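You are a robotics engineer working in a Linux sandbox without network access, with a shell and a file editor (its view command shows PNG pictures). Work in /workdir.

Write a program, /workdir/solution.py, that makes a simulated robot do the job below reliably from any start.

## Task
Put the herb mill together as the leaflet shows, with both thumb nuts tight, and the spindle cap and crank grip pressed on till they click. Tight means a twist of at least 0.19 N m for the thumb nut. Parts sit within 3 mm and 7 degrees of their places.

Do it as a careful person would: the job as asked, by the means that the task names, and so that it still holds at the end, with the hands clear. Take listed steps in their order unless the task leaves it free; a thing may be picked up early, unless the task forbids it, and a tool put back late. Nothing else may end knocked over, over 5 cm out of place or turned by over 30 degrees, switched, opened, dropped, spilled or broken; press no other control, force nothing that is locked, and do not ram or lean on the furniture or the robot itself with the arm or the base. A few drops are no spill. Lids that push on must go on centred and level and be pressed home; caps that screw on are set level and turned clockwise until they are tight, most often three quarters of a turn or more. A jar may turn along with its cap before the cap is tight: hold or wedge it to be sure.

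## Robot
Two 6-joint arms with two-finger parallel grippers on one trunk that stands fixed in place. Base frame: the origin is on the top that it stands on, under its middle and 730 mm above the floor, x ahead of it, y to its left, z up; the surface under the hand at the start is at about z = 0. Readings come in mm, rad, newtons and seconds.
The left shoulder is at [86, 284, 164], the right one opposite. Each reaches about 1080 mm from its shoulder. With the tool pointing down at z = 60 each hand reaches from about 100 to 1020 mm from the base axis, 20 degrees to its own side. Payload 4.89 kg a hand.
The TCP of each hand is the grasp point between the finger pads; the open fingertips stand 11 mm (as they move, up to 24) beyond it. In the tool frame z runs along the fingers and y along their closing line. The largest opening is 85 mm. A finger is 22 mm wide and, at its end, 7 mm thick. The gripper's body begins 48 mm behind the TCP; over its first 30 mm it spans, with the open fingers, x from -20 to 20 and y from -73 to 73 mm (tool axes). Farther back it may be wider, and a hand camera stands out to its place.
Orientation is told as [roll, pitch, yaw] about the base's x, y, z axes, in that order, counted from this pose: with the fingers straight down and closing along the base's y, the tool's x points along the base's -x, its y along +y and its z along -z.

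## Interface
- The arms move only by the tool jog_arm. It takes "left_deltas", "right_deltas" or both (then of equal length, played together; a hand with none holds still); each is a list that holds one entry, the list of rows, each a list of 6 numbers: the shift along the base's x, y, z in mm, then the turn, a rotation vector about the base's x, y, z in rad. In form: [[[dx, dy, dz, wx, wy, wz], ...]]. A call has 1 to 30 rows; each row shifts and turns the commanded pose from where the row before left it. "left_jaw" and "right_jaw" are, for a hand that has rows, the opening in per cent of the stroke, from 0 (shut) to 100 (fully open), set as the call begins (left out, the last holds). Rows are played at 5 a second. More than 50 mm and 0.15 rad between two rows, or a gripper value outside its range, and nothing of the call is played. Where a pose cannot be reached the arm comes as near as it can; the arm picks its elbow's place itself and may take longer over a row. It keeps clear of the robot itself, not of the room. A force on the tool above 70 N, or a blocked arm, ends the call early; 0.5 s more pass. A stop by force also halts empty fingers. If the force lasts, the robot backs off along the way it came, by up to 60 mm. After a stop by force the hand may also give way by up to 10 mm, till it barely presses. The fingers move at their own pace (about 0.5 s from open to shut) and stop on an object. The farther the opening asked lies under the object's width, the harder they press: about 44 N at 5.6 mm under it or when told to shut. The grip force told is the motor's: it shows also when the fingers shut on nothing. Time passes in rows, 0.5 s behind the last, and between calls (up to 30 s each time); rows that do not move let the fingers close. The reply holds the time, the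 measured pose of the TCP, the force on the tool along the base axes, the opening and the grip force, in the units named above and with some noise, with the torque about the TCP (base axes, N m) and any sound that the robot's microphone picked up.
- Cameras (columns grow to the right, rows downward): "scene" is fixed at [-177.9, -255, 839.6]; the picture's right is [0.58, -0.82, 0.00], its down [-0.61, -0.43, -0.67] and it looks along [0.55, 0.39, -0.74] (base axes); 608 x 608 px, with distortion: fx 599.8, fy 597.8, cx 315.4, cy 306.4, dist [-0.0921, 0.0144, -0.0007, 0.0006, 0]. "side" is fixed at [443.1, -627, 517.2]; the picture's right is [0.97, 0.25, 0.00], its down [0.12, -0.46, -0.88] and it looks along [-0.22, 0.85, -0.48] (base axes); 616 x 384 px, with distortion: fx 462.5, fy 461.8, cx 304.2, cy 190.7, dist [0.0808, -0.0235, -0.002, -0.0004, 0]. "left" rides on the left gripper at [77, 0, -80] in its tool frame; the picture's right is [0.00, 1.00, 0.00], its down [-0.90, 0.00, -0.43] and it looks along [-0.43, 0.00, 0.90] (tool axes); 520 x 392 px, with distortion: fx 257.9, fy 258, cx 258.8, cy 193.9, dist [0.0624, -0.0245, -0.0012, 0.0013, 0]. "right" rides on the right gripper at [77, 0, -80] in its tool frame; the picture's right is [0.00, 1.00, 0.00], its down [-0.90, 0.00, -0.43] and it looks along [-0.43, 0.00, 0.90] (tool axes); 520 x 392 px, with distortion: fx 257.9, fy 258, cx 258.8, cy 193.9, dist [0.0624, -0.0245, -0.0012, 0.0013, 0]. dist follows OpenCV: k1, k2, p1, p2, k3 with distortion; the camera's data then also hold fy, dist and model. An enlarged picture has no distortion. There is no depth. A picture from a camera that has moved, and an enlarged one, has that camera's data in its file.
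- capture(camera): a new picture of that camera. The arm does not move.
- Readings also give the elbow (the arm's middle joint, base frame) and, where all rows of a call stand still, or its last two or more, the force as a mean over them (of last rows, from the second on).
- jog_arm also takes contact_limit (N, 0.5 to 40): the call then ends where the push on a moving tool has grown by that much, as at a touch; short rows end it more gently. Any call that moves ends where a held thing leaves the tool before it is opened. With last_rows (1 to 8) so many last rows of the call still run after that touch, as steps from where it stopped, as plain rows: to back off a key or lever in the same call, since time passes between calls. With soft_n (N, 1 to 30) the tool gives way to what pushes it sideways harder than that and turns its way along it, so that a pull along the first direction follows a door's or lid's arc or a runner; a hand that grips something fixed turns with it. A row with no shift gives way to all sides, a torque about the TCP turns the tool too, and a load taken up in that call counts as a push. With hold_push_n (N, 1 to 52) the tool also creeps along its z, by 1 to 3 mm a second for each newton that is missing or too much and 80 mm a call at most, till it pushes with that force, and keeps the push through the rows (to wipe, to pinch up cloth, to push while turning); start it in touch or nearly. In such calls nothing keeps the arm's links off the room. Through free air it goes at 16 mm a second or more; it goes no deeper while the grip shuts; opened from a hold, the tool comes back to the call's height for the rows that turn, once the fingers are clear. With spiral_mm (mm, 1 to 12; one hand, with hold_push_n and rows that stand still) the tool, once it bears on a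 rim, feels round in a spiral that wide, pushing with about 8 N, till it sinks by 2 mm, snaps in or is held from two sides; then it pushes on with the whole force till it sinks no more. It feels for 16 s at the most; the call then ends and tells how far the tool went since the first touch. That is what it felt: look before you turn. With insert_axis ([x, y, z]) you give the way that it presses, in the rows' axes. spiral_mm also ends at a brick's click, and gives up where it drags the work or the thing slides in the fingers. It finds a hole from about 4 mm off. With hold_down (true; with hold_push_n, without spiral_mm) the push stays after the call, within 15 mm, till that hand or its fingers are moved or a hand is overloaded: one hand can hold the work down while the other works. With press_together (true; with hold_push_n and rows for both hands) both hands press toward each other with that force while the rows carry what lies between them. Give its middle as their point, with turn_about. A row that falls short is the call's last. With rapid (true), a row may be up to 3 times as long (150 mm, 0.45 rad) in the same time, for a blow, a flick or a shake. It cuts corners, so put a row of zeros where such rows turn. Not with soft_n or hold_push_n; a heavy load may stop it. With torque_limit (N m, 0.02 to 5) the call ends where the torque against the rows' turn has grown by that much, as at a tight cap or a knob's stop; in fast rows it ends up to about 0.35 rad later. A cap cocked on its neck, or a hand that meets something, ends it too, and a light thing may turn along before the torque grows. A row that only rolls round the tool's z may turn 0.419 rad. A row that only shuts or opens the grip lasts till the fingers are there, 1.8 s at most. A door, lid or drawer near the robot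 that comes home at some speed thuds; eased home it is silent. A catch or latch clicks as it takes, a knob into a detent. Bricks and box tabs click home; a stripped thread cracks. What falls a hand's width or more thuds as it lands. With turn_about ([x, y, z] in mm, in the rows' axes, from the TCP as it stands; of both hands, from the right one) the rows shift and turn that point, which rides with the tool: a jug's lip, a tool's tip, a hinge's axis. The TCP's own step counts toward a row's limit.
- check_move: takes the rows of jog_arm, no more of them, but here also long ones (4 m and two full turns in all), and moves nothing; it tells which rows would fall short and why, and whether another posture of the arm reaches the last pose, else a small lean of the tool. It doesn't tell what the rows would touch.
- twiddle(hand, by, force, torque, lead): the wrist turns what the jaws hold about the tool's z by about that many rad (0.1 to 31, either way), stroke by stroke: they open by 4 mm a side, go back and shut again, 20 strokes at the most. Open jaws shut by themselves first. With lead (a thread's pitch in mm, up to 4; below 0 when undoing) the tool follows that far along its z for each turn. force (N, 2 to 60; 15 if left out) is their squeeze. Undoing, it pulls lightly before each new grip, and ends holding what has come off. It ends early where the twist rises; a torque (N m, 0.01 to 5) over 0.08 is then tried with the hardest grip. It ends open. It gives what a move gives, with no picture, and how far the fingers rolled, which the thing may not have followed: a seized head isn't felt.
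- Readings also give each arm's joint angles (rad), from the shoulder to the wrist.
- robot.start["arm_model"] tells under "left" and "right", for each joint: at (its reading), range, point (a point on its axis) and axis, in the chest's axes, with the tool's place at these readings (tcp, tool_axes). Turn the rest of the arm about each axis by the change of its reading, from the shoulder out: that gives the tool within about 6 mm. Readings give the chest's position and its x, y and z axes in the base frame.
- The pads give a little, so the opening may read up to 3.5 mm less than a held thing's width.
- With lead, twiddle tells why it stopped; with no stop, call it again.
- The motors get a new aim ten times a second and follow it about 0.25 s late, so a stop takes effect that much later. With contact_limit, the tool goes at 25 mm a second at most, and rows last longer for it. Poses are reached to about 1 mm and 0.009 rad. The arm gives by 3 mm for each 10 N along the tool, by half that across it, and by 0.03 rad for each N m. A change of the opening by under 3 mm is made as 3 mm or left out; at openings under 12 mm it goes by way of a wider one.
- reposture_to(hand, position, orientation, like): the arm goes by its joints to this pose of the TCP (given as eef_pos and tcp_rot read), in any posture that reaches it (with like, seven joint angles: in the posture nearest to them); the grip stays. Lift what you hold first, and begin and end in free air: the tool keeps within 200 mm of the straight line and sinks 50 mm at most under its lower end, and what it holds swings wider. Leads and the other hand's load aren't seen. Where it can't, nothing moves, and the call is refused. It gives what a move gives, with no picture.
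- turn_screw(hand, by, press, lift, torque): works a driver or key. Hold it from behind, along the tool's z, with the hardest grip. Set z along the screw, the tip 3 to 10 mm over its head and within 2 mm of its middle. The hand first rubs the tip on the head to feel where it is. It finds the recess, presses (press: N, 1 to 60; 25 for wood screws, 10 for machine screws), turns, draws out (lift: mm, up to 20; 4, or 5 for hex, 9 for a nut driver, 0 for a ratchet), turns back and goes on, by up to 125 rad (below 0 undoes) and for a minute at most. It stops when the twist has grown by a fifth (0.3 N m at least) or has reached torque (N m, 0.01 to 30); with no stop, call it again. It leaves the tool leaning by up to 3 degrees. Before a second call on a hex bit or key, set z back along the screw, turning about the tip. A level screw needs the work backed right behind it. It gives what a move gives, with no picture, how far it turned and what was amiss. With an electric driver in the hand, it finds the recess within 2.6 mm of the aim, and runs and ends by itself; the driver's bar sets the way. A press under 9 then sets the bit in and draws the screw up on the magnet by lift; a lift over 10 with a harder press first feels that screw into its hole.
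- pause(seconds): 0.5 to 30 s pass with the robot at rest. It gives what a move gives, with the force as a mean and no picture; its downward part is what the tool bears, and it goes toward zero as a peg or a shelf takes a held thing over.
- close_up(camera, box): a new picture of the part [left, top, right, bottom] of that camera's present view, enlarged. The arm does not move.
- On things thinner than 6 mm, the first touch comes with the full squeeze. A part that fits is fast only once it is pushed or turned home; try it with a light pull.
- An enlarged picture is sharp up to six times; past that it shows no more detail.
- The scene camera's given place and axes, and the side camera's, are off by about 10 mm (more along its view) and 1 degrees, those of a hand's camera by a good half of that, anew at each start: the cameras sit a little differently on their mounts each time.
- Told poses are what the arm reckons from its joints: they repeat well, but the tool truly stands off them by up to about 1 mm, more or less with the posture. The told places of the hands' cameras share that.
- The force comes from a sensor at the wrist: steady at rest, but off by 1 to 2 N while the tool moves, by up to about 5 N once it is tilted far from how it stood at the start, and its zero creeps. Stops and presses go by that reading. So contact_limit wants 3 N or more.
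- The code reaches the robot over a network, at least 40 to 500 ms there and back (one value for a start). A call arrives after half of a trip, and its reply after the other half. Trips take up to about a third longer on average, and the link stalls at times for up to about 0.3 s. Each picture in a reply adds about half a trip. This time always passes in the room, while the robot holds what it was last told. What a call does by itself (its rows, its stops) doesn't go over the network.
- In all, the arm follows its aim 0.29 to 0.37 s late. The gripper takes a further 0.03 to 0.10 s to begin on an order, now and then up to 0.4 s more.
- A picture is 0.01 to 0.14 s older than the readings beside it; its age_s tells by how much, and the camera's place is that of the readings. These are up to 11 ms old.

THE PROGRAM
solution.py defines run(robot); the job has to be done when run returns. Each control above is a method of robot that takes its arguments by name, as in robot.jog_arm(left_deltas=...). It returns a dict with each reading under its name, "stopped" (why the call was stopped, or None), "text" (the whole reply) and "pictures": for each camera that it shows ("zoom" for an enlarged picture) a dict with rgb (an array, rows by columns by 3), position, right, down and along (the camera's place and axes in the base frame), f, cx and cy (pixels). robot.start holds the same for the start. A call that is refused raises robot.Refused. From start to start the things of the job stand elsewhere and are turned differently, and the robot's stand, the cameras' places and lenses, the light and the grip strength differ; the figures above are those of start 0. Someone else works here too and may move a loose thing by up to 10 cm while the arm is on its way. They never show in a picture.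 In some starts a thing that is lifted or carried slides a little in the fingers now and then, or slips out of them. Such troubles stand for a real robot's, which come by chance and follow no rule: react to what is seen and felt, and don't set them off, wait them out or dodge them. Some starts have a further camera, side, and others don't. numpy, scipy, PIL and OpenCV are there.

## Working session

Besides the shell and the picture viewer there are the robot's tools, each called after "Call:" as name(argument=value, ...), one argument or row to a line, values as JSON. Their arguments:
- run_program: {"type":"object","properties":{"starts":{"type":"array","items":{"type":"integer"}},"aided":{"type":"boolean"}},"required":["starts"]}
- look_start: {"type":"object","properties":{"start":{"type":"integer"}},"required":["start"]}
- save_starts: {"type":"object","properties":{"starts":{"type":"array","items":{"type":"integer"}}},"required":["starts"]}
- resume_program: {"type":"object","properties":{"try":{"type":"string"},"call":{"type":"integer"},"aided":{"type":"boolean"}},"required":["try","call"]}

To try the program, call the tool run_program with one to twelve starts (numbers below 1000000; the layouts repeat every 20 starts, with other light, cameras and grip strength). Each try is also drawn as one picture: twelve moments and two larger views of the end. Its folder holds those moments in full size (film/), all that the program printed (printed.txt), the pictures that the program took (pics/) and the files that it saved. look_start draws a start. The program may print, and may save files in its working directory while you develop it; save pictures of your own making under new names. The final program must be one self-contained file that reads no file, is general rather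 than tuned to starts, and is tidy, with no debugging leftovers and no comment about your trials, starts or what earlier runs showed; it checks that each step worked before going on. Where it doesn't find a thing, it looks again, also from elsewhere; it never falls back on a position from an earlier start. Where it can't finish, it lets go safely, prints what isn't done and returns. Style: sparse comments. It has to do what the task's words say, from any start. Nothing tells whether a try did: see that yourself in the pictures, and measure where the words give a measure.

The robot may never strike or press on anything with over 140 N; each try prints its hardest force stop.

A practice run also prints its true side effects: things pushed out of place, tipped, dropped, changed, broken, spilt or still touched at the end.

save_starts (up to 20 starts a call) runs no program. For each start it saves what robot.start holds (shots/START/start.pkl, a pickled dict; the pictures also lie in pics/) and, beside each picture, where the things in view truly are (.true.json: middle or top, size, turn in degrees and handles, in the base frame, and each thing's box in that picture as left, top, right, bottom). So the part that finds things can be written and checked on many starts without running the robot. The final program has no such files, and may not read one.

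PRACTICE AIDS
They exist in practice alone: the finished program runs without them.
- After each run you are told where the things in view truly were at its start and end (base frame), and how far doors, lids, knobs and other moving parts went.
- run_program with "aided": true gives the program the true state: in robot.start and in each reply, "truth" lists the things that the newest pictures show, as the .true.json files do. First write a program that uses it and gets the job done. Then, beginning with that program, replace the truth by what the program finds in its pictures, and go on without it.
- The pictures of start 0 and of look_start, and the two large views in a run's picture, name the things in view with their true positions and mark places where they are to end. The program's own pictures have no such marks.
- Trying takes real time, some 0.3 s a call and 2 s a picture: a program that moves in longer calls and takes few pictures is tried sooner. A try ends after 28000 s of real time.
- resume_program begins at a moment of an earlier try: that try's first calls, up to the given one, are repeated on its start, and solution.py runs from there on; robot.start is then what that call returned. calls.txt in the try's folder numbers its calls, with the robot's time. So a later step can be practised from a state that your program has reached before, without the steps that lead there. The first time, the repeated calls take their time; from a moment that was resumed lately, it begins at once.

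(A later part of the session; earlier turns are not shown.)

```bash
cd /workdir; cat src/h_job.py
```

```text
# ---------------------------------------------------------------- the assembly

SPINDLE_FOOT = 48.0
SPINDLE_TOP = SPINDLE_FOOT + SPINDLE_LENGTH
CRANK_Z = SPINDLE_FOOT + SPINDLE_SHOULDER
NUT_TWIST, PRESS = 0.28, 30.0


class Seat(NamedTuple):
    place: tuple    # in the housing's frame
    top: float      # height of what the part goes over or into
    guided: float   # height of the part's foot from which on the spindle is inside it; 0 if it never is
    free: float     # how far above its place the part may stop and still count as put on


SEATS = {
    "drawer": Seat((0, FRONT_Y, FLOOR_Z), 0, 0, 0),
    "spindle": Seat((0, 0, SPINDLE_FOOT), BUSH_TOP, 0, 4),
    "spring": Seat((0, 0, BUSH_TOP), SPINDLE_TOP, 130, 2),
    "cone": Seat((0, 0, 78), SPINDLE_TOP, 130, 2),
    "ring": Seat((0, 0, 60), SPINDLE_TOP, 0, 2),
    "hopper": Seat((0, 0, 90.1), SPINDLE_TOP, 114, 2),
    "nut": Seat((STUD_X, 0, 93.6), STUD_TOP, 0, 8),
    "crank": Seat((0, 0, CRANK_Z), SPINDLE_TOP, 147, 2),
    "cap": Seat((0, 0, CRANK_Z + 12), SPINDLE_TOP, 0, 6),
    "grip": Seat((PIN_X, 0, CRANK_Z + 4.8), CRANK_Z + PIN_TOP, 0, 10),
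}
DRAWER_OUT, DRAWER_IN, KNOB = -87.0, -41.0, 26.0
# Places of the TCP in the housing's frame, yaws to try there, and how many of them must be free.
WORK = [(0, 0, 220, ANY_YAW[::2], 8), (0, 0, 110, ANY_YAW[::2], 8), (-STUD_X, 0, 150, ANY_YAW[::2], 6),
        (STUD_X, 0, 150, ANY_YAW[::2], 6), (PIN_X, 0, 210, ANY_YAW[::2], 6), (0, -120, 100, ACROSS, 1),
        (0, -130, 44, ACROSS, 1)]


class Assembly(Bench):
    def place_of(self, part, housing=None):
        """Where the part belongs, going by the things that it sits on."""
        housing = self.housing.pose if housing is None else housing
        x, y, z = SEATS[part.kind].place
        if part.kind == "nut" and self.all("nut").index(part):
            x = -x
        place = housing @ shift(x, y, z)
        if part.kind == "grip" and self.crank.fitted:
            place[:2, 3] = apply(self.crank.pose, (PIN_X, 0, PIN_TOP))[:2]
        elif part.kind in ("crank", "cap") and self.spindle.fitted:
            place[:2, 3] = apply(self.spindle.pose, (0, 0, SPINDLE_LENGTH))[:2]
        return level(place)

    def seatings(self, part, grasp, opening, housing=None):
        """The ways in that have room, the easiest first; each is a list of tool poses."""
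        hand, seat, place = self.hand, SEATS[part.kind], self.place_of(part, housing)
        ground, entry = place[2, 3] - seat.place[2], place.copy()
        if seat.guided and self.spindle.fitted:
            twist = wrap(yaw_of(inv(place) @ self.spindle.pose), 90) * (part is self.crank)
            entry = flat(*apply(self.spindle.pose, (0, 0, SPINDLE_LENGTH))[:2], yaw_of(place) + twist, place[2, 3])
        if part.kind == "drawer":
            stages = [place @ shift(0, y, 2) for y in (DRAWER_OUT, DRAWER_IN)]
        else:
            stages = [(entry, seat.top + 6), *[(entry, seat.guided), (place, seat.guided - 6)] * bool(seat.guided)]
            stages = [raised(pose, height - seat.place[2]) for pose, height in stages] + [place]
        ways = np.array([np.array(stages) @ turn(yaw) @ inv(grasp) for yaw in range(0, 360, SYMMETRY.get(part.kind, 15))])
        if seat.top == SPINDLE_TOP:
            ways[..., 2, 3] = np.maximum(ways[..., 2, 3], ground + SPINDLE_TOP + 1.5 - PALM)
        slack = np.minimum(hand.slack(ways[:, 0], opening, (part, grasp), margin=0),
                           hand.slack(ways[:, -1], opening + 12, skip=(part, self.spindle), margin=0))
        effort = [abs(wrap(yaw_of(way[0] @ FLIP) - hand.yaw)) / 30 for way in ways] - np.minimum(slack, 12)
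        return [ways[index] for index in np.argsort(effort) if slack[index] > 0]

    def fitting_picks(self, part):
        """The ways to take the part from which it can go straight into its place."""
        return self.picks(part, GRIPS[part.kind][:1], PITCHES[:7] if part is self.spindle else (0,),
                          lambda pick: self.seatings(part, inv(pick.pose) @ part.pose, pick.grip.width))

    def is_handy(self, part, pose):
        """Whether the part, standing at the pose, is out of the way and can be taken beside the growing mill."""
        trial, others = Thing(part.kind, pose), [thing for thing in self.room.things if thing is not part]
        mill = self.reserved[0]
        with self.room.supposing([mill] if part.kind == "drawer" else self.reserved):
            if self.room.thing_gaps(placed(pose, part.shape.balls)) < 5:
                return False
        with self.room.supposing(others + [mill] * (part.kind != "drawer")):
            picks = list(islice(self.picks(trial, GRIPS[part.kind][:1], (0,)), 4))
        if part.kind in ("drawer", "crank"):
            with self.room.supposing(self.all("stand") + [self.spindle] * (part.kind == "drawer")):
                picks = [pick for pick in picks
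                         if self.seatings(part, inv(pick.pose) @ pose, pick.grip.width, mill.pose)]
        return bool(picks)

    def bring_out(self, part):
        self.lift(part, self.picks(part, GRIPS[part.kind], PITCHES))
        self.set_down(lambda spot: self.is_handy(part, spot))

    def fetch(self, part):
        first = next(self.fitting_picks(part), None) if part.known else None
        self.find(part, first and yaw_of(first.pose @ FLIP))
        try:
            self.lift(part, self.fitting_picks(part))
        except NoWay:
            if part is self.spindle:
                raise
            self.bring_out(part)
            self.find(part)
            self.lift(part, self.fitting_picks(part))

    def is_workable(self, site, spare=0.0):
        """Whether the hand would get at every place of the mill, with room to spare, if the housing stood there."""
        hand, room = self.hand, self.room
        fixed = [thing for thing in room.things if thing.kind in ("stand", "spindle", "packet")]
        with room.supposing(fixed):
            balls = placed(site, SHAPES["mill"].balls[::5])
            if min(room.fixed_gaps(balls), room.thing_gaps(balls)) < 3 + spare:
                return False
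            for x, y, z, yaws, needed in WORK:
                poses = [site @ tool_pose((x, y, z), yaw) for yaw in yaws]
                if np.sum(hand.slack(poses, 50, margin=2) > spare) < needed:
                    return False
        with room.supposing(fixed + [Thing("housing", site)]):
            drawer, grip = Thing("drawer", np.eye(4)), GRIPS["drawer"][0]
            return (any(self.seatings(drawer, inv(grip_pose(np.eye(4), grip, yaw)), grip.width, site)
                        for yaw in grip.yaws)
                    and next(self.picks(self.spindle, GRIPS["spindle"], PITCHES[:7]), None) is not None)

    def choose_site(self):
        """Where the housing stands, if that will do, or else the nearest good pose for it."""
        here = level(self.housing.pose)
        if self.is_workable(here):
            return here
        moves = sorted(product(range(-180, 181, 12), range(-180, 181, 12), (0, -12, 12, -24, 24)),
                       key=lambda move: np.hypot(*move[:2]) + abs(move[2]))
        for x, y, yaw in moves:
            if self.is_workable(shift(x, y) @ here @ turn(yaw), 6.0):
                return shift(x, y) @ here @ turn(yaw)
        raise Failed("there is no room to work round the housing")

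    def clear_site(self):
        """Moves aside the parts that are in the way or hard to get at, and shifts the housing if it must."""
        if not self.stand.known:
            self.find(self.stand)
        self.find(self.housing)
        self.measure_mill()
        site = self.choose_site()
        self.reserved = [Thing("mill", site), Thing("way", site)]
        for part in self.room.things:
            if part.kind in SEATS and part is not self.spindle:
                if not part.known:
                    self.find(part)
                if not self.is_handy(part, part.pose):
                    self.find(part)
                    self.bring_out(part)
        if not self.is_workable(level(self.housing.pose)):
            self.slide_housing(site)
        return self.is_workable(level(self.housing.pose))

    def slide_housing(self, site):
        hand, housing = self.hand, self.housing
        self.find(housing)
        self.take(housing, self.picks(housing, GRIPS["housing"], PITCHES[:5], lambda pick: hand.slack(
            [site @ inv(housing.pose) @ pick.pose], pick.opening, skip=(housing,), margin=3)[0] > 0))
        hand.move(site @ inv(hand.grasp), 3.0, still=2, contact_limit=25)
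        hand.let_go(8)
        hand.rise(50)
        self.find(housing)

    def measure_mill(self):
        """Measures the housing and the spindle's top from straight above."""
        hand, housing, spindle = self.hand, self.housing, self.spindle
        for _ in range(2):
            points = apply(housing.pose, np.r_[CORNERS * (72, 42, 0) + (0, 0, 66), [(0, 0, SPINDLE_TOP)]])
            hand.go_and_see(points, 120)
            view = hand.look(around(housing.shape, housing.pose, 3), skip=(housing,))
            pose, quality = locate(housing.shape, [view], housing.pose, [5, 5, 0, 0, 0, 3], [5, 5, 0.7, 0, 0, 3])
            before = housing.pose
            if quality > LOOKS["housing"].least:
                housing.pose, self.table = pose, pose[2, 3]
            else:
                housing.known = False
                self.find(housing)
            for part in self.room.things:
                if part.fitted:
                    part.pose = housing.pose @ inv(before) @ part.pose
            if quality > LOOKS["housing"].least:
                break
        if spindle.fitted and not self.crank.fitted:
            guess = housing.pose @ shift(z=SPINDLE_FOOT) @ turn(wrap(yaw_of(inv(housing.pose) @ spindle.pose), 90))
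            view = hand.look(apply(guess, CORNERS * 9 + (0, 0, SPINDLE_LENGTH)), skip=(spindle,))
            pose, quality = locate(spindle.shape, [view], guess, [0, 0, 0, 2.5, 2.5, 45], [0.2, 0.2, 0.3, 3, 3, 45])
            if quality < 0.45:
                raise Failed("the spindle's top is not where it should be")
            spindle.pose = pose

    def is_seated(self, part):
        """Looks for the part at its place, from aside and from above, and measures the mill anew."""
        hand, drawer = self.hand, part.kind == "drawer"
        place = self.place_of(part)
        part.pose, part.known, part.fitted = place, True, False
        points = around(part.shape, place, 8)
        points = points[apply(inv(place), points)[:, 1] < 10] if drawer else points[points[:, 2] > 60]
        hand.go_and_see(points, 140, 0.45, yaw_of(place) + 90 if drawer else None, 4.0 if drawer else 1.0)
        views = [hand.look(points, skip=(part,))]
        self.measure_mill()
        views.append(hand.look(points, skip=(part,)))
        place, swing = self.place_of(part), {"spindle": 45, "crank": 20, "cone": 15, "hopper": 2}.get(part.kind, 0)
        spans = [1.5, 3, 0, 0, 0, 1] if drawer else [2, 2, 2.5, 0, 0, swing]
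        pose, quality = locate(part.shape, views, place, spans, np.add(spans, (0, 0, 0.3, 0.7, 0.7, 0)))
        spans = [2, 25, 0, 0, 0, 2] if drawer else [2.5, 2.5, 30, 0, 0, swing]
        other, better = locate(part.shape, views, place @ (shift(y=-24) if drawer else shift(z=29)), spans,
                               np.add(spans, (0, 0, 0.3, 3, 3, 0)))
        if better > quality + 0.1:
            pose, quality = other, better
        part.pose, part.known = pose, quality > 0.3
        off = inv(place) @ pose
        part.fitted = bool(part.known and norm(off[:3, 3]) < 2.8 and tilt_of(off) < 4)
        return part.fitted

    def is_on_mill(self, part):
        off = (inv(self.place_of(part)) @ part.pose)[:3, 3]
        if part is self.hand.load or not part.known:
            return False
        return abs(off[0]) < 4 and (-50 < off[1] < 4 if part.kind == "drawer" else abs(off[1]) < 4 and off[2] > -4)

    def approach(self, part):
        """Carries the part to where its way in begins, and returns that way."""
        hand, housing = self.hand, self.housing
        if hand.load is not part:
            self.fetch(part)
        starts = [way[0] for way in self.seatings(part, hand.grasp, hand.opening)]
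        aside = shift(*(20 * EZ - 8 * housing.pose[:3, 1]) * (part.kind == "drawer"))
        start = starts[hand.travel([aside @ start for start in starts])]
        self.check_hold()
        view = hand.look(around(housing.shape, housing.pose, 3), skip=(housing,))
        if len(view.edges(housing.shape, housing.pose)[0]) > 60:
            if locate(housing.shape, [view], housing.pose, [4, 4, 0, 0, 0, 2])[1] < 0.3:
                hand.rise(20)
                self.measure_mill()
                raise Failed("the mill has been moved")
        ways = self.seatings(part, hand.grasp, hand.opening)
        if not ways:
            raise NoWay(f"there is no room to put the {part.kind} on")
        way = min(ways, key=lambda way: np.abs(way[0] - start).sum())
        hand.settle(way[0])
        return way

    def lower(self, part, way):
        """Lowers the part along its way, feeling round for the hole wherever it catches."""
        hand, low_enough = self.hand, way[-1][2, 3] + SEATS[part.kind].free
        for _ in range(4):
            path = [hand.aim]
            for stage in [*way[1:-1], raised(way[-1], -1)]:
                if stage[2, 3] < path[-1][2, 3]:
                    path += list(hand.line(path[-1], stage, 3.0))
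            hand.play(path[1:], contact_limit=4)
            caught = hand.pose[2, 3]
            if caught < low_enough:
                return
            hand.play([hand.aim] * 2, hold_push_n=6, spiral_mm=3, insert_axis=[0, 0, -1])
            if hand.pose[2, 3] < low_enough:
                return
            if hand.pose[2, 3] > caught - 1.5:
                break
            way = shift(*(hand.pose - way[np.argmin(np.abs(way[:, 2, 3] - caught))])[:2, 3]) @ way
        hand.rise(10)
        self.check_hold()
        self.measure_mill()
        raise Failed(f"the {part.kind} did not go on")

    def slip_on(self, part):
        self.lower(part, self.approach(part))
        self.hand.let_go()
        self.hand.rise(30)

    def slide_in(self, drawer):
        hand = self.hand
        if not self.is_on_mill(drawer):
            start, end = self.approach(drawer)
            if hand.move(end, 4.0, contact_limit=5) and norm((hand.pose - end)[:3, 3]) > 8:
                hand.move(start, 8.0)
                raise Failed("the drawer did not go into its opening")
            hand.move(raised(hand.aim, -4), 1.5, contact_limit=3)
            hand.let_go(10)
            hand.rise(45)
        place = self.place_of(drawer)
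        out = (inv(place) @ drawer.pose)[1, 3]
        starts = [place @ tool_pose((0, out - KNOB - 18, 34), yaw) for yaw in ACROSS]
        start = starts[hand.travel([raised(pose, 30) for pose in starts], 0)]
        if hand.move(start, 6.0, contact_limit=5):
            raise Failed("the fingers did not get behind the drawer's knob")
        hand.move(shift(*place[:3, 1] * (10 - out)) @ start, 4.0, contact_limit=5)
        hand.move(shift(*place[:3, 1] * -10) @ hand.aim)
        drawer.pose = place
        hand.rise(50)

    def screw_on(self, nut):
        hand = self.hand
        if not self.is_on_mill(nut):
            self.lower(nut, self.approach(nut))
            hand.let_go()
        else:
            hand.travel([pick.hover for pick in islice(self.picks(nut, GRIPS["nut"], (0,)), 8)], 37)
        grip, stud, stops = GRIPS["nut"][0]._replace(point=(0, 0, 13)), self.place_of(nut), 0
        height = grip_pose(nut.pose, grip, 0)[2, 3]
        for _ in range(12):
            hand.settle(tool_pose((*stud[:2, 3], height), hand.yaw))
            hand.read(self.robot.twiddle(hand=hand.side, by=12.5, force=15, torque=NUT_TWIST, lead=1.0))
            hand.lose_aim()
            stops = stops + 1 if "torque" in (hand.reply["stopped"] or "") else 0
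            height = max(hand.pose[2, 3], grip_pose(stud, grip, 0)[2, 3])
            if stops == 2:
                break
        nut.pose = stud
        hand.rise(40)
        if stops < 2:
            raise Failed("the nut did not come tight")

    def press_on(self, part):
        hand = self.hand
        self.lower(part, self.approach(part))
        for force in (12, 20, PRESS):
            hand.play([hand.aim] * 5, hold_push_n=force)
            if "click" in hand.reply["text"]:
                break
        hand.let_go()
        hand.rise(30)

    def attempt(self, action, times=6):
        """Repeats the action until it reports success, getting the hand clear after each mishap."""
        for _ in range(times):
            try:
                if action():
                    return
                trouble = "it did not check out"
            except (Failed, self.robot.Refused) as mishap:
                trouble = mishap
                self.back_off()
            print("Trying again:", trouble)
        raise Failed(trouble)

    def back_off(self):
        try:
            self.hand.rise()
        except (Failed, self.robot.Refused):
            self.hand.lose_aim()

    def fit(self, part, put_on):
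        def once():
            fell_on_mill = not part.known and norm((part.pose - self.place_of(part))[:2, 3]) < 15
            if fell_on_mill and self.is_seated(part):
                return True
            put_on(part)
            return self.is_seated(part)

        self.attempt(once)

    def steps(self):
        yield "looking over the table", lambda: (self.measure_room(), self.survey())
        yield "making room", lambda: self.attempt(self.clear_site, 8)
        ways = {"drawer": self.slide_in, "nut": self.screw_on, "cap": self.press_on, "grip": self.press_on}
        for kind in SEATS:
            for part in self.all(kind):
                yield f"fitting the {kind}", partial(self.fit, part, ways.get(kind, self.slip_on))

    def stand_clear(self):
        hand = self.hand
        try:
            if hand.load:
                self.set_down()
            hand.travel([tool_pose(hand.arm.shoulder + (x, -120, 150), 0) for x in (340, 300, 400)], STROKE)
        except (Failed, self.robot.Refused) as mishap:
            print("The hand could not be parked:", mishap)


def run(robot):
    assembly = Assembly(robot)
    steps = list(assembly.steps())
    for index, (name, action) in enumerate(steps):
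        try:
            action()
        except (Failed, robot.Refused) as trouble:
            print(f"Stopped while {name}: {trouble}. Not done:", ", ".join(name for name, _ in steps[index:]))
            break
    else:
        print("The herb mill is together.")
    assembly.stand_clear()
```

```bash
cd /workdir; cat src/c_vision.py src/d_room.py
```

```text
# ---------------------------------------------------------------- fitting shapes to pictures


class View:
    """An undistorted picture, its camera's pose, and what may block its sight, the fingers first."""

    def __init__(self, picture, pose, blockers=()):
        self.rgb, self.pose, self.blockers = picture["rgb"], pose, list(blockers)
        self.focal, self.centre = picture["f"], np.array([picture["cx"], picture["cy"]])
        self.size = np.array(self.rgb.shape[1::-1])
        self.image = cv2.GaussianBlur(self.rgb.astype(np.float32), (0, 0), 0.9)
        self.field, self.grain = edge_field(self.image)
        self.blurred = {0: self.field}

    def pixels(self, points):
        local = apply(inv(self.pose), points)
        return local[..., :2] / np.maximum(local[..., 2:], 1.0) * self.focal + self.centre

    def inside(self, pixels, border=3):
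        return np.all((pixels > border) & (pixels < self.size - 1 - border), -1)

    def blocked(self, points):
        hidden = np.zeros(len(points), bool)
        for pose, shape in self.blockers:
            hidden |= shape.hides(apply(inv(pose), points), apply(inv(pose), self.pose[:3, 3]))
        return hidden

    @cached_property
    def clear(self):
        """A mask of the picture that is 0 where the fingers are."""
        pose, fingers = self.blockers[0]
        mask = np.ones(self.rgb.shape[:2], np.float32)
        for *centre, hx, hy, hz, _ in fingers.blocks:
            corners = apply(pose, centre + CORNERS * (hx, hy, hz))
            cv2.fillConvexPoly(mask, cv2.convexHull(self.pixels(corners).astype(np.int32)), 0)
        return mask

    def edges(self, shape, pose):
        points, tangents = shape.outline(apply(inv(pose), self.pose[:3, 3]))
        placed = apply(pose, points)
        seen = self.inside(self.pixels(placed)) & ~self.blocked(placed)
        return points[seen], tangents[seen]

    def trace(self, points, tangents, poses):
        """Pixels and edge directions for a stack of poses."""
        local = inv(self.pose) @ poses
        at = points @ local[..., :3, :3].swapaxes(-1, -2) + local[..., None, :3, 3]
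        along = tangents @ local[..., :3, :3].swapaxes(-1, -2)
        ray = at[..., :2] / np.maximum(at[..., 2:], 1.0)
        return ray * self.focal + self.centre, unit(along[..., :2] - ray * along[..., 2:])

    def agreement(self, points, tangents, poses, blur=0):
        """Per pose and point: 1 where the picture has an edge that runs the same way."""
        if blur not in self.blurred:
            self.blurred[blur] = cv2.GaussianBlur(self.field, (0, 0), blur)
        pixels, along = self.trace(points, tangents, poses)
        at = np.clip(np.rint(pixels), 0, self.size - 1).astype(int)
        field = self.blurred[blur][at[..., 1], at[..., 0]]
        ax, ay = along[..., 0], along[..., 1]
        return (field[..., 0] * (ay * ay - ax * ax) - field[..., 1] * 2 * ax * ay) * self.inside(pixels)

    def nearest_edges(self, points, tangents, pose, reach):
        """Lines (normal, offset) of the picture's edges next to the points, and which were found."""
        pixels, along = self.trace(points, tangents, pose)
        normals = np.c_[-along[:, 1], along[:, 0]]
        steps = np.arange(-reach - 1.0, reach + 1.1, 0.5)
        profile = 0.0
        for aside in (-1.5, 0.0, 1.5):
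            at = (pixels + aside * along)[:, None] + normals[:, None] * steps[:, None]
            profile += cv2.remap(self.image, at.astype(np.float32), None, cv2.INTER_LINEAR,
                                 borderMode=cv2.BORDER_REPLICATE) / 3
        slope = norm(profile[:, 2:] - profile[:, :-2])
        before, peak, after, steps = slope[:, :-2], slope[:, 1:-1], slope[:, 2:], steps[2:-2]
        merit = np.sqrt(peak) * np.exp(-(steps / reach) ** 2)
        merit *= (peak >= after) & (peak > before) & (peak > 0.8 * self.grain)
        best = np.arange(len(points)), merit.argmax(1)
        bend = np.minimum(before[best] - 2 * peak[best] + after[best], -1e-6)
        offsets = steps[best[1]] + 0.25 * (before[best] - after[best]) / bend
        return normals, np.sum(pixels * normals, 1) + offsets, merit[best] > 0


def edge_field(image, grain=None):
    """Edge direction as a doubled angle, with a length that saturates above the picture's grain."""
    gx, gy = (cv2.Sobel(image, cv2.CV_32F, *order, scale=1 / 8) for order in ((1, 0), (0, 1)))
    xx, yy, xy = (gx * gx).sum(2), (gy * gy).sum(2), (gx * gy).sum(2)
    grain = grain or max(2.2 * float(np.sqrt(np.percentile((xx + yy)[::3, ::3], 35))), 1.5)
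    return np.dstack([xx - yy, 2 * xy]) / (xx + yy + grain ** 2)[..., None], grain


def nudged(pose, sixes, axes):
    """The pose, shifted (mm) and turned (degrees) along and about the given axes by each row of six."""
    moves = np.tile(np.eye(4), (len(sixes), 1, 1))
    moves[:, :3, :3], moves[:, :3, 3] = rot(np.radians(sixes[:, 3:])), sixes[:, :3]
    return axes @ moves @ inv(axes) @ pose


def search(shape, views, guess, spans, axes):
    """Coarse-to-fine search for the best-matching poses within the spans (mm and degrees)."""
    sights = [(view, *view.edges(shape, guess)) for view in views]
    sights = [(view, p[::1 + len(p) // 260], t[::1 + len(p) // 260]) for view, p, t in sights if len(p)]
    if not sights:
        return np.zeros((1, 6))
    probes = nudged(guess, np.r_[np.zeros((1, 6)), np.eye(6)], axes)
    traces = [view.trace(p, t, probes)[0] for view, p, t in sights]
    gain = np.max([norm(trace[1:] - trace[0]).mean(1) for trace in traces], 0) + 1e-6
    cell = 2
    while np.prod(2 * np.rint(spans * gain / cell) + 1) > 5000:
        cell *= 2
    counts = np.rint(spans * gain / cell)
    grid = np.stack(np.meshgrid(*[np.arange(-n, n + 1) for n in counts]), -1).reshape(-1, 6) * cell / gain
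    around = np.stack(np.meshgrid(*[[-1, 0, 1] if span else [0] for span in spans]), -1).reshape(-1, 6)
    while True:
        poses = nudged(guess, grid, axes)
        score = sum(view.agreement(p, t, poses, 0.55 * cell if cell > 1 else 0).sum(1) for view, p, t in sights)
        best = []
        for index in np.argsort(-score)[:400]:
            if all(np.abs((grid[index] - other) * gain).max() > 1.5 * cell for other in best):
                best.append(grid[index])
                if len(best) == (3 if cell == 1 else min(24, 2500 // len(around))):
                    break
        if cell == 1:
            return np.array(best)
        cell //= 2
        grid = (np.array(best)[:, None] + around * cell / gain).reshape(-1, 6)
        grid = grid[np.all(np.abs(grid) <= spans + 2 * cell / gain, 1)]


def refine(shape, views, guess, six, sigmas, axes):
    """Robust least squares on the nearest edges; sigmas say how far each freedom may stray."""
    free = np.flatnonzero(sigmas)
    six = six.copy()
    for reach in (3.0, 2.5, 2.0, 2.0):
        pose, sights = nudged(guess, six[None], axes)[0], []
        for view in views:
            points, tangents = view.edges(shape, pose)
            if len(points):
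                normals, offsets, found = view.nearest_edges(points, tangents, pose, reach)
                sights.append((view, points[found], tangents[found], normals[found], offsets[found]))
        for _ in range(3 if sights else 0):
            poses = nudged(guess, np.r_[[six], six + 0.01 * np.eye(6)[free]], axes)
            errors = np.hstack([np.sum(view.trace(p, t, poses)[0] * n, -1) - d for view, p, t, n, d in sights])
            slopes, weights = (errors[1:] - errors[0]) / 0.01, 0.3 / (1 + (errors[0] * 3 / reach) ** 2)
            prior = sigmas[free] ** -2.0
            six[free] -= np.linalg.solve((slopes * weights) @ slopes.T + np.diag(prior),
                                         (slopes * weights) @ errors[0] + prior * six[free])
    return nudged(guess, six[None], axes)[0]


def match(shape, views, pose):
    """How well the pictures bear out the shape at this pose: about 0 for not at all, 1 at best."""
    scores = np.concatenate([view.agreement(*view.edges(shape, pose), pose) for view in views])
    return float(scores.sum() / max(len(scores), 25))


def locate(shape, views, guess, spans, sigmas=None, axes=None):
    """The best pose near the guess, and its match."""
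    spans, axes = np.array(spans, float), guess if axes is None else axes
    sigmas = spans if sigmas is None else np.array(sigmas, float)
    poses = [refine(shape, views, guess, six, sigmas, axes) for six in search(shape, views, guess, spans, axes)]
    scores = [match(shape, views, pose) for pose in poses]
    return poses[int(np.argmax(scores))], max(scores)


# ---------------------------------------------------------------- the room and what the arms must avoid

UPPER_ARM, FOREARM, WRIST_OFFSET, WRIST_LINK, TOOL_LENGTH = 425.0, 392.0, 134.0, 100.0, 242.0


class Thing:
    def __init__(self, kind, pose, known=True):
        self.kind, self.shape, self.pose = kind, SHAPES[kind], pose
        self.known, self.fitted = known, False

    def gaps(self, points):
        blocks = np.array(self.shape.blocks)
        out = np.abs(apply(inv(self.pose), points)[:, None] - blocks[:, :3]) - blocks[:, 3:6]
        aside = norm(np.maximum(out[..., :2], 0)) + np.minimum(out[..., :2].max(-1), 0) - blocks[:, 6]
        both = np.stack([aside, out[..., 2]], -1)
        return (norm(np.maximum(both, 0)) + np.minimum(both.max(-1), 0)).min(1)


def string(start, end, radius, count):
    """Spheres in a row; start and end may be stacks of points."""
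    share = np.linspace(0, 1, count)[:, None]
    centres = np.asarray(start, float)[..., None, :] * (1 - share) + np.asarray(end, float)[..., None, :] * share
    return np.concatenate([centres, np.full((*centres.shape[:-1], 1), radius)], -1)


def gaps_between(balls, others):
    apart = np.sum(balls[..., :3] ** 2, -1)[..., None] + np.sum(others[..., :3] ** 2, -1)[..., None, :]
    apart -= 2 * balls[..., :3] @ others[..., :3].swapaxes(-1, -2)
    return (np.sqrt(np.maximum(apart, 0)) - balls[..., 3:] - others[..., None, :, 3]).min((-1, -2))


def placed(poses, balls):
    centres = balls[:, :3] @ poses[..., :3, :3].swapaxes(-1, -2) + poses[..., None, :3, 3]
    return np.concatenate([centres, np.broadcast_to(balls[:, 3:], (*centres.shape[:-1], 1))], -1)


def lowest(balls):
    return (balls[..., 2] - balls[..., 3]).min(-1)


def hand_balls(opening):
    tip, face = fingertip(opening), opening / 2
    balls = [(0, 0, -100, 41), (0, 0, -130, 42), (79, 0, -88, 23), (52, 0, -104, 20), (-44, 0, -94, 23),
             (-44, 0, -118, 23)]
    for side in (-1, 1):
        for x in (-1, 1):
            balls += [(6 * x, side * (face + 3.3), tip - 5.5, 5), (6 * x, side * (face + 4), tip - 15, 6),
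                      (5 * x, side * (face + 6), tip - 27, 8), (11 * x, side * (face + 9), tip - 45, 9),
                      (11 * x, side * (face / 2 + 11), tip / 2 - 61, 9)]
        knuckle, elbow = np.array([0, side * (face + 24), tip - 50]), np.array([0, side * 59, -66 - face / 2])
        balls += [(*knuckle, 11), (*(knuckle + elbow) / 2, 12), (*elbow, 13), (0, side * 30, -82, 20)]
    return np.array(balls, float)


MOUNTING, POLE = Thing("mount", np.eye(4)), string((-10, 0, 130), (-270, 0, 850), 30, 28)


class Room:
    def __init__(self):
        self.left_wall, self.far_wall, self.leaflet, self.things = None, None, None, []

    def fixed_gaps(self, balls):
        """Distances of spheres from the walls, the leaflet and the trunk, least for each pose."""
        centres, radii = balls[..., :3], balls[..., 3]
        x, y, z = np.moveaxis(apply(inv(self.leaflet), centres), -1, 0)
        face = np.maximum(z * np.cos(LEAFLET_LEAN) - x * np.sin(LEAFLET_LEAN), z - LEAFLET_TOP)
        beside = np.abs(y) - LEAFLET_HALF
        gaps = np.min([np.where((face > 0) & (beside > 0), np.hypot(face, beside), np.maximum(face, beside)),
                       self.left_wall - centres[..., 1], self.far_wall - centres[..., 0]], 0)
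        near = norm(centres - (0, 0, 80)) < 220
        gaps[near] = np.minimum(gaps[near], MOUNTING.gaps(centres[near]))
        return np.minimum((gaps - radii).min(-1), gaps_between(balls, POLE))

    def thing_gaps(self, balls, skip=()):
        gaps = np.full(balls.shape[:-1], 100.0)
        low = balls[..., 2] - balls[..., 3] < 230
        for thing in self.things:
            near = low & (norm(balls[..., :2] - thing.pose[:2, 3]) < 160 + balls[..., 3])
            if thing.known and thing not in skip and near.any():
                gaps[near] = np.minimum(gaps[near], thing.gaps(balls[near][:, :3]) - balls[near][:, 3])
        return gaps.min(-1)

    @contextmanager
    def supposing(self, things):
        """Plans for a while as if these were the things on the table."""
        actual, self.things = self.things, things
        try:
            yield
        finally:
            self.things = actual


class Arm:
    """Closed-form kinematics; the left arm is worked as the mirror image of the right one."""

    def __init__(self, shoulder):
        self.shoulder = np.array(shoulder, float)
        self.mirror = np.array([1, -np.sign(shoulder[1]), 1])

    def solve(self, poses):
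        """For a stack of tool poses: link spheres, slack to the limits (mm), and the unwrapped yaw."""
        tool_x, tool_z = poses[:, :3, 0] * self.mirror, poses[:, :3, 2] * self.mirror
        wrist = (poses[:, :3, 3] - self.shoulder) * self.mirror - TOOL_LENGTH * tool_z
        radius = np.maximum(norm(wrist[:, :2]), WRIST_OFFSET)
        swing = np.arctan2(wrist[:, 1], wrist[:, 0]) - np.arcsin(WRIST_OFFSET / radius)
        out = np.c_[np.cos(swing), np.sin(swing), 0 * swing]
        side = np.cross(EZ, out)
        link = unit(np.cross(tool_z, side))
        knee = wrist - WRIST_LINK * link - WRIST_OFFSET * side
        ahead, span = np.sum(knee * out, 1), norm(knee)
        lean = np.arctan2(ahead, knee[:, 2]) - np.arccos(
            np.clip((UPPER_ARM ** 2 + span ** 2 - FOREARM ** 2) / (2 * UPPER_ARM * span), -1, 1))
        elbow = UPPER_ARM * (np.sin(lean)[:, None] * out + np.cos(lean)[:, None] * EZ)
        roll = np.arctan2(np.sum(np.cross(tool_x, link) * tool_z, 1), -np.sum(tool_x * link, 1))
        origin = 0 * wrist
        links = np.concatenate([
            string(origin - 130 * EZ, origin, 66, 4), string(60 * side, 150 * side, 66, 3),
            string(138 * side + 0.15 * elbow, 138 * side + elbow, 52, 9),
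            string(elbow + 150 * side, elbow + 10 * side, 64, 4),
            string(elbow + 7 * side, knee + 7 * side, 44, 10), string(knee - 18 * side, knee + 134 * side, 50, 4),
            string(wrist - 120 * link, wrist, 46, 3), string(wrist - 25 * tool_z, wrist + 75 * tool_z, 48, 3)], 1)
        slack = np.min([radius - 165, 805 - span, span - 158, 500 * (2.95 - np.abs(roll)), 500 * (lean + 1.5),
                        gaps_between(links[:, -6:], links[:, :14])], 0)
        links[..., :3] = links[..., :3] * self.mirror + self.shoulder
        return links, slack, np.degrees(swing - roll) * self.mirror[1]


def tool_pose(position, yaw, pitch=0.0):
    """Fingers down; a positive pitch leans the hand away from its camera's side."""
    return frame(position) @ turn(yaw) @ turn(pitch, EY) @ frame(matrix=DOWN)
```

```bash
cd /workdir; cat src/e_hand.py src/f_survey.py
```

```text
# ---------------------------------------------------------------- moving a hand and looking with it

FLIP = frame(matrix=DOWN)
MOUNT = shift(77, 0, -80) @ turn(-25.51, EY) @ turn(90)
PICTURE, STROKE, PALM = np.array([520.0, 392.0]), 85.0, 48.0
CRUISE, RISES = 55.0, (0, 14, 30, 55, 80, 110, 145, 190)
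STANCES = [(0, 0), (20, 0), (35, 0), (0, 0.25), (20, 0.25), (0, 0.5), (45, -0.25), (55, -0.5)]  # pitch, slant
HUBS = list(product((230, 330, 430), range(-300, 301, 100), (130, 240)))


class Failed(Exception):
    """A step did not work."""


class NoWay(Failed):
    """The arm cannot get there."""


def told_pose(picture):
    axes = np.c_[picture["right"], picture["down"], picture["along"]]
    return frame(picture["position"], Rotation.from_matrix(axes).as_matrix())


def rows_between(poses):
    return [np.r_[b[:3, 3] - a[:3, 3], rotvec(b @ inv(a))].tolist() for a, b in zip(poses, poses[1:])]


def camera_at(position, yaw, pitch=0.0):
    """The tool pose that puts the hand's camera at this position."""
    return tool_pose(position, yaw, pitch) @ shift(*-MOUNT[:3, 3])


def around(shape, pose, margin):
    """Points that enclose the shape at the pose, with a margin."""
    points = apply(pose, shape.points[::3])
    return (points[:, None] + margin * np.r_[np.eye(3), -np.eye(3)]).reshape(-1, 3)


class Hand:
    def __init__(self, robot, side, room):
        self.robot, self.side, self.room, self.other = robot, side, room, None
        self.arm = Arm(np.add(robot.start["arm_model"][side]["point"][0], robot.start["chest position"]))
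        self.lens = robot.start["pictures"][side]
        self.mount, self.bias = MOUNT, np.zeros(3)
        self.load, self.grasp, self.grip = None, None, None
        self.read(robot.start)
        self.aim, self.rests = self.pose, 3

    def read(self, reply):
        self.reply = reply
        self.pose = frame(reply[self.side + "_eef_pos"],
                          Rotation.from_euler("xyz", reply[self.side + "_tcp_rot"]).as_matrix() @ DOWN)
        self.opening = float(np.clip(reply[self.side + "_gripper_width"], 0, STROKE))
        if self.load:
            self.load.pose = self.pose @ self.grasp

    @property
    def yaw(self):
        return yaw_of(self.aim @ FLIP)

    @property
    def carried(self):
        return (self.load, self.grasp) if self.load else None

    def lose_aim(self):
        self.aim, self.rests = self.pose, 0

    def play(self, poses, opening=None, **options):
        """Runs through the poses, one row each; returns why it stopped early, if it did."""
        if opening is not None:
            options[self.side + "_jaw"] = float(np.clip(100 * opening / STROKE, 0, 100))
        for first in range(0, len(poses), 30):
            stretch = [self.aim, *poses[first:first + 30]]
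            self.read(self.robot.jog_arm(**{self.side + "_deltas": [rows_between(stretch)]}, **options))
            self.aim, stopped = stretch[-1], self.reply["stopped"]
            if stopped and "row's line" in stopped:
                way = unit(self.aim[:3, 3] - stretch[0][:3, 3])
                self.aim = shift(*way * (way @ (self.pose - self.aim)[:3, 3])) @ self.aim
            elif stopped or "hold_push_n" in options or "out of reach" in self.reply["text"]:
                self.lose_aim()
            if self.load and (self.opening < self.grip.width - 4.5 or "left the tool" in (stopped or "")):
                part, self.load = self.load, None
                part.known = False
                raise Failed(f"the {part.kind} slipped out of the fingers")
            if stopped:
                return stopped
        return None

    def rest(self):
        """In free air the tool scatters about its commanded pose, so the mean of its stops tells that pose."""
        self.rests += 1
        gain = max(1 / self.rests, 0.15)
        self.aim = frame(self.aim[:3, 3] + gain * (self.pose - self.aim)[:3, 3],
                         rot(gain * rotvec(self.pose @ inv(self.aim))) @ self.aim[:3, :3])

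    def line(self, start, end, step=35.0):
        """Poses after start up to end, turning the way that the wrist's range allows."""
        first, last = yaw_of(start @ FLIP), yaw_of(end @ FLIP)
        swing = wrap(last - first)
        swing += 360 * np.round((np.diff(self.arm.solve(np.array([start, end]))[2])[0] - swing) / 360)
        lean, way = rotvec(turn(-last) @ end @ inv(start) @ turn(first)), end[:3, 3] - start[:3, 3]
        count = int(np.ceil(max(norm(way) / step, (np.radians(abs(swing)) + norm(lean)) / 0.14, 1)))
        share = np.arange(1, count + 1)[:, None] / count
        poses = np.tile(np.eye(4), (count, 1, 1))
        poses[:, :3, :3] = rot(np.radians(first + share * swing) * EZ) @ rot(share * lean)
        poses[:, :3, :3] = poses[:, :3, :3] @ (turn(-first) @ start)[:3, :3]
        poses[:, :3, 3] = start[:3, 3] + share * way
        return poses

    def move(self, pose, step=35.0, still=0, opening=None, **options):
        return self.play([*self.line(self.aim, pose, step), *[pose] * still], opening, **options)

    def set_opening(self, opening):
        self.play([self.aim] * 2, opening)

    def let_go(self, extra=12.0):
        self.load = None
        self.set_opening(self.opening + extra)

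    def balls(self):
        return np.r_[self.arm.solve(self.pose[None])[0][0], placed(self.pose, hand_balls(self.opening))]

    def slack(self, poses, opening, load=None, skip=(), margin=12.0):
        """Per pose, the mm to spare over the arm's limits and the margins kept from everything."""
        poses = np.array(poses)
        links, limits, _ = self.arm.solve(poses)
        hand = placed(poses, hand_balls(opening))
        gaps = [limits, gaps_between(hand, links[:, :30]) - 5, 100 * (lowest(hand) + 1),
                self.room.thing_gaps(links[:, 4:], skip) - 4]
        if load:
            hand = np.concatenate([hand, placed(poses @ load[1], load[0].shape.balls)], 1)
            skip = (*skip, load[0])
        moving = np.concatenate([links[:, 4:], hand], 1)
        gaps += [self.room.fixed_gaps(moving) - 6, gaps_between(moving, self.other.balls()) - 15,
                 gaps_between(hand, links[:, :4]) - 12, self.room.thing_gaps(hand, skip) - margin]
        return np.min(gaps, 0)

    def route(self, start, goal, opening, load=None):
        """The easiest free way: straight up, across (by a hub if need be) and straight down; or None."""
        floor, room = self.slack([start, goal], opening, load, margin=0).clip(None, 0)
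        if room < 0:
            return None
        columns = []
        for end, other in ((start, goal), (goal, start)):
            heights = np.unique([*RISES, max((other - end)[2, 3], 0)])
            column = np.array([raised(end, height) for height in heights])
            reached = np.minimum.accumulate(self.slack(column, opening, load, margin=0)) >= floor - 1
            columns.append(list(column[reached & (self.slack(column, opening, load) >= floor - 1)]))
        midway = self.line(start, goal)
        hubs = np.array([frame(hub, midway[len(midway) // 2][:3, :3]) for hub in HUBS])
        hubs, checked = list(hubs[self.slack(hubs, opening, load) > 15]), {}
        body = np.r_[hand_balls(opening), placed(load[1], load[0].shape.balls)] if load else hand_balls(opening)
        cruise = CRUISE * (norm((goal - start)[:2, 3]) > 100)
        too_low = {id(pose): max(cruise - lowest(placed(pose, body)), 0) for pose in sum(columns, hubs)}

        def effort(way):
            length = norm(np.diff([pose[:3, 3] for pose in way], axis=0)).sum()
            return length + sum(60 + 12 * too_low[id(pose)] for pose in way[1:-1])

        def is_free(a, b, leaving):
            if (id(a), id(b)) not in checked:
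                across = np.r_[[a], self.line(a, b)]
                least = np.minimum(floor - 1 + 2 * np.arange(len(across)), 0) * leaving
                checked[id(a), id(b)] = (np.abs(np.diff(self.arm.solve(across)[2])).max() < 60
                                         and np.all(self.slack(across, opening, load) >= least))
            return checked[id(a), id(b)]

        ways = [[start, up, *via, down, goal] for up, down in product(*columns) for via in [(), *zip(hubs)]]
        for way in sorted(ways, key=effort)[:600]:
            if all(is_free(a, b, a is way[1]) for a, b in zip(way[1:-2], way[2:-1])):
                legs = [[*self.line(a, b), b] for a, b in zip(way, way[1:]) if np.abs(a - b).max() > 1e-3]
                return [pose for leg in legs for pose in leg] or [goal]
        return None

    def way_to(self, goal, opening, beyond=()):
        """A route from here that the robot itself also accepts, the poses beyond it included."""
        path = self.route(self.aim, goal, opening, self.carried)
        if path:
            coarse = [self.aim, *path[::-(1 + len(path) // 27)][::-1], *beyond]
            if "fall short" not in self.robot.check_move(**{self.side + "_deltas": [rows_between(coarse)]})["text"]:
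                return path
        return None

    def follow(self, path, opening=None):
        stopped = self.play([*path, path[-1]], opening)
        if stopped or norm((self.pose - path[-1])[:3, 3]) > 8:
            self.lose_aim()
            raise Failed(f"the {self.side} hand did not get through")
        self.rest()

    def travel(self, poses, opening=None):
        """Travels to the first of the poses that has room about it and a free way to it; returns its index."""
        width, tries = self.opening if opening is None else opening, 0
        for first in range(0, len(poses), 40):
            for index in first + np.flatnonzero(self.slack(poses[first:first + 40], width, self.carried, margin=2) > 0):
                path, tries = self.way_to(poses[index], width), tries + 1
                if path:
                    self.follow(path, opening)
                    return index
                if tries == 40:
                    break
        raise NoWay(f"the {self.side} hand has no free way")

    def settle(self, goal):
        """Comes to a pose in free air as closely as the joints' steps allow."""
        for _ in range(3):
            if self.rests > 2 and norm((self.pose - goal)[:3, 3]) < 0.65 and norm(rotvec(self.pose @ inv(goal))) < 0.006:
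                break
            self.move(goal, 12.0, still=1)
            self.rest()

    def rise(self, least=0.0):
        """Goes straight up until hand and load are clear of everything on the table."""
        heights = np.arange(least, 160, 8.0)
        poses = np.array([raised(self.aim, height) for height in heights])
        balls = placed(poses, hand_balls(self.opening))
        if self.load:
            balls = np.concatenate([balls, placed(poses @ self.grasp, self.load.shape.balls)], 1)
        clear = (self.room.thing_gaps(balls, (self.load,)) > 6) & (lowest(balls) > 20)
        if self.move(poses[np.argmax(clear) if clear.any() else -1], 15.0, still=1):
            raise Failed(f"the {self.side} hand is held back")
        self.rest()

    def zoom(self, box):
        return self.robot.close_up(camera=self.side, box=[float(edge) for edge in box])["pictures"]["zoom"]

    def calibrate(self):
        """Finds how the camera truly sits on the hand, from where it sees the open finger pads."""
        self.play([self.aim] * 3, STROKE)
        picture = self.zoom((90, 190, 430, 392))
        pads, quality = locate(pads_shape(85.2), [View(picture, MOUNT)], np.eye(4), [12, 12, 12, 0, 0, 0],
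                               [12, 12, 12, 2, 2, 2])
        self.mount = inv(pads) @ MOUNT
        self.bias = self.pose[:3, 3] - (told_pose(picture) @ inv(MOUNT))[:3, 3]
        return quality

    def view(self, box, skip=()):
        """An enlarged view; all known things but the skipped ones may block it."""
        picture = self.zoom(box)
        tool = shift(*self.bias) @ told_pose(picture) @ inv(MOUNT)
        blockers = [(thing.pose, thing.shape) for thing in self.room.things if thing.known and thing not in skip]
        return View(picture, tool @ self.mount, [(tool, fingers_shape(self.opening)), *blockers])

    def panorama(self):
        """The whole field of view in four enlarged, overlapping views."""
        return [self.view(np.r_[PICTURE * (x, y), PICTURE * (x + 0.54, y + 0.54)]) for x in (0, 0.46) for y in (0, 0.46)]

    def pixels(self, pose, points):
        local = apply(inv(pose @ self.mount), points)
        return local[:, :2] / np.maximum(local[:, 2:], 1) * self.lens["f"] + (self.lens["cx"], self.lens["cy"])

    def look(self, points, skip=()):
        """An enlarged view that takes in the points."""
        pixels = self.pixels(self.pose, points)
        half = PICTURE * np.clip((np.ptp(pixels, axis=0) / PICTURE).max(), 1 / 6, 1) / 2
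        middle = np.clip((pixels.min(0) + pixels.max(0)) / 2, half, PICTURE - half)
        return self.view(np.r_[middle - half, middle + half], skip)

    def go_and_see(self, points, distance, slant=0.0, yaw=None, insist=1.0):
        """Takes the camera to where it sees the points, as near to the distance, slant and yaw as may be."""
        yaw = self.yaw if yaw is None else yaw
        top = np.r_[(points.min(0) + points.max(0))[:2] / 2, points[:, 2].max()]
        points, options = points[::1 + len(points) // 60], []
        for further, (pitch, lean), swing in product((0, 45, 110), STANCES, range(-180, 180, 20)):
            eye = top + (distance + further) * (EZ - (slant + lean) * turn(yaw + swing)[:3, 0])
            pose = camera_at(eye, yaw + swing, pitch)
            pixels = self.pixels(pose, points)
            unseen = np.any((pixels < 8) | (pixels > PICTURE - 8), 1)
            unseen |= (pixels[:, 1] > 250) & (np.abs(pixels[:, 0] - 260) > 95)
            effort = further / 60 + 3 * abs(lean) + pitch / 40 + insist * abs(swing) / 150 + 12 * unseen.mean()
            options.append((effort, pose))
        self.travel([pose for _, pose in sorted(options, key=lambda option: option[0])], None if self.load else STROKE)
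        self.play([self.aim])


# ---------------------------------------------------------------- finding things

SYMMETRY = {"housing": 360, "stand": 90, "spindle": 90, "drawer": 360, "hopper": 180, "crank": 360, "packet": 180,
            "cone": 30}


class Look(NamedTuple):
    rim: float      # height of the clearest rim
    period: int     # turn after which that rim repeats; 0 if it is round
    count: int
    sure: float     # match that leaves no doubt in a view of the whole table
    least: float    # match that a close view must reach


LOOKS = {"housing": Look(66, 180, 1, 0.55, 0.5), "hopper": Look(42, 180, 1, 0.55, 0.5),
         "ring": Look(30, 0, 1, 0.7, 0.55), "crank": Look(11.9, 0, 1, 0.74, 0.55),
         "drawer": Look(31, 180, 1, 0.71, 0.55), "stand": Look(30, 90, 1, 0.69, 0.5),
         "packet": Look(20, 180, 3, 0.86, 0.86), "nut": Look(22, 0, 2, 0.74, 0.45), "cone": Look(20, 0, 1, 0.72, 0.5),
         "cap": Look(12, 0, 1, 0.76, 0.5), "spring": Look(10.5, 0, 1, 0.8, 0.45), "grip": Look(29, 0, 1, 0.65, 0.4)}


def overhead(view, height, low, high):
    """The picture as a map (1 mm a pixel) of the level plane at that height, and where the map is valid."""
    lens = np.array([[view.focal, 0, view.centre[0]], [0, view.focal, view.centre[1]], [0, 0, 1]])
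    warp = lens @ (inv(view.pose) @ shift(*low, height))[:3, [0, 1, 3]]
    size, flags = tuple(np.subtract(high, low).astype(int)), cv2.INTER_LINEAR | cv2.WARP_INVERSE_MAP
    return (cv2.warpPerspective(view.image, warp, size, flags=flags, borderMode=cv2.BORDER_REPLICATE),
            cv2.warpPerspective(view.clear, warp, size, flags=flags) > 0.9)


def table_ends(view):
    """How far the wooden top is seen to reach, ahead and to the left."""
    image, valid = overhead(view, 0.0, (0, 0), (1000, 1000))
    warmth = np.clip(100 * np.log((image[..., 0] + 6) / (image[..., 2] + 6)) + 50, 0, 255).astype(np.uint8)
    level = cv2.threshold(warmth[valid], 0, 255, cv2.THRESH_OTSU)[0]
    wood = cv2.morphologyEx((valid & (warmth > level)).astype(np.uint8), cv2.MORPH_OPEN, np.ones((17, 17)))
    _, labels, sizes, _ = cv2.connectedComponentsWithStats(wood)
    ys, xs = np.nonzero(labels == 1 + np.argmax(sizes[1:, cv2.CC_STAT_AREA]))
    return float(np.sort(xs)[-400]), float(np.sort(ys)[-1000])


def find_leaflet(views, far_wall):
    shape = leaflet_shape()
    fits = [locate(shape, views, flat(far_wall - 200, y), [70, 90, 0, 0, 0, 10], [70, 90, 8, 0, 1, 10])
            for y in (-80, 80, 240)]
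    pose, quality = max(fits, key=lambda fit: fit[1])
    return flat(*pose[:2, 3], yaw_of(pose)), quality


def edge_map(views, height, low, high):
    """The views' edges laid on one level plane; only edges at that height coincide."""
    sums = np.zeros((*np.subtract(high, low).astype(int)[::-1], 3), np.float32)
    for view in views:
        image, valid = overhead(view, height, low, high)
        x, y, width, depth = cv2.boundingRect(valid.astype(np.uint8))
        part = np.s_[y:y + depth, x:x + width]
        if min(width, depth) > 3:
            sums[part] += np.dstack([edge_field(image[part], view.grain)[0], valid[part]]) * valid[part][..., None]
    return cv2.GaussianBlur(sums[..., :2] / np.maximum(sums[..., 2:], 1), (0, 0), 0.8)


def sightings(kind, views, low, high):
    """Places and poses at which the rim of this kind of thing seems to show, the likeliest first."""
    height, period, shape = *LOOKS[kind][:2], SHAPES[kind]
    if not period:
        shape = turned([], [(radius, z) for radius, z, x in shape.rims if not x], 1.2)
    rim = np.abs(shape.points[:, 2] - height) < 0.25
    points, tangents = shape.points[rim], shape.tangents[rim]
    middle = np.round((points.min(0) + points.max(0)) / 2 * (1, 1, 0))
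    cell = 2 if period else 1
    field = cv2.resize(edge_map(views, height, low, high), None, fx=1 / cell, fy=1 / cell, interpolation=cv2.INTER_AREA)
    half = int(norm((points - middle)[:, :2]).max() / cell) + 2
    yaws, scores = np.arange(0, period or 1, 4), []
    for yaw in yaws:
        at, along = np.rint(apply(turn(yaw), points - middle) / cell).astype(int) + half, apply(turn(yaw), tangents)
        kernel = np.zeros((2, 2 * half + 1, 2 * half + 1), np.float32)
        kernel[:, at[:, 1], at[:, 0]] = along[:, 1] ** 2 - along[:, 0] ** 2, -2 * along[:, 0] * along[:, 1]
        scores.append(sum(cv2.filter2D(field[..., k], -1, kernel[k], borderType=cv2.BORDER_CONSTANT) for k in (0, 1)))
    best = np.max(scores, 0)
    rows, columns = np.nonzero((best > 0) & (best >= cv2.dilate(best, np.ones((15, 15)))))
    for index in np.argsort(-best[rows, columns])[:300]:
        row, column = rows[index], columns[index]
        place, yaw = np.add(low, (cell * column, cell * row)), yaws[np.argmax([s[row, column] for s in scores])]
        yield place, [flat(*place, yaw + more) @ shift(*-middle) for more in range(0, SYMMETRY.get(kind, 1), 180)]


def candidates(kind, views, low, high, is_free):
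    """Fits (pose, quality) of the kind in free places of the table, the best first."""
    fits, spans = [], [6, 6, 0, 0, 0, 4] if LOOKS[kind].period else [3, 3, 0, 0, 0, min(SYMMETRY.get(kind, 0) / 2, 100)]
    for place, guesses in sightings(kind, views, low, high):
        near = [view for view in views if view.inside(view.pixels((*place, 10)), -120)]
        if near and is_free(place):
            fits.append(max((locate(SHAPES[kind], near, pose, spans) for pose in guesses), key=lambda fit: fit[1]))
        if len(fits) == LOOKS[kind].count + 3:
            break
    return sorted(fits, key=lambda fit: -fit[1])
```

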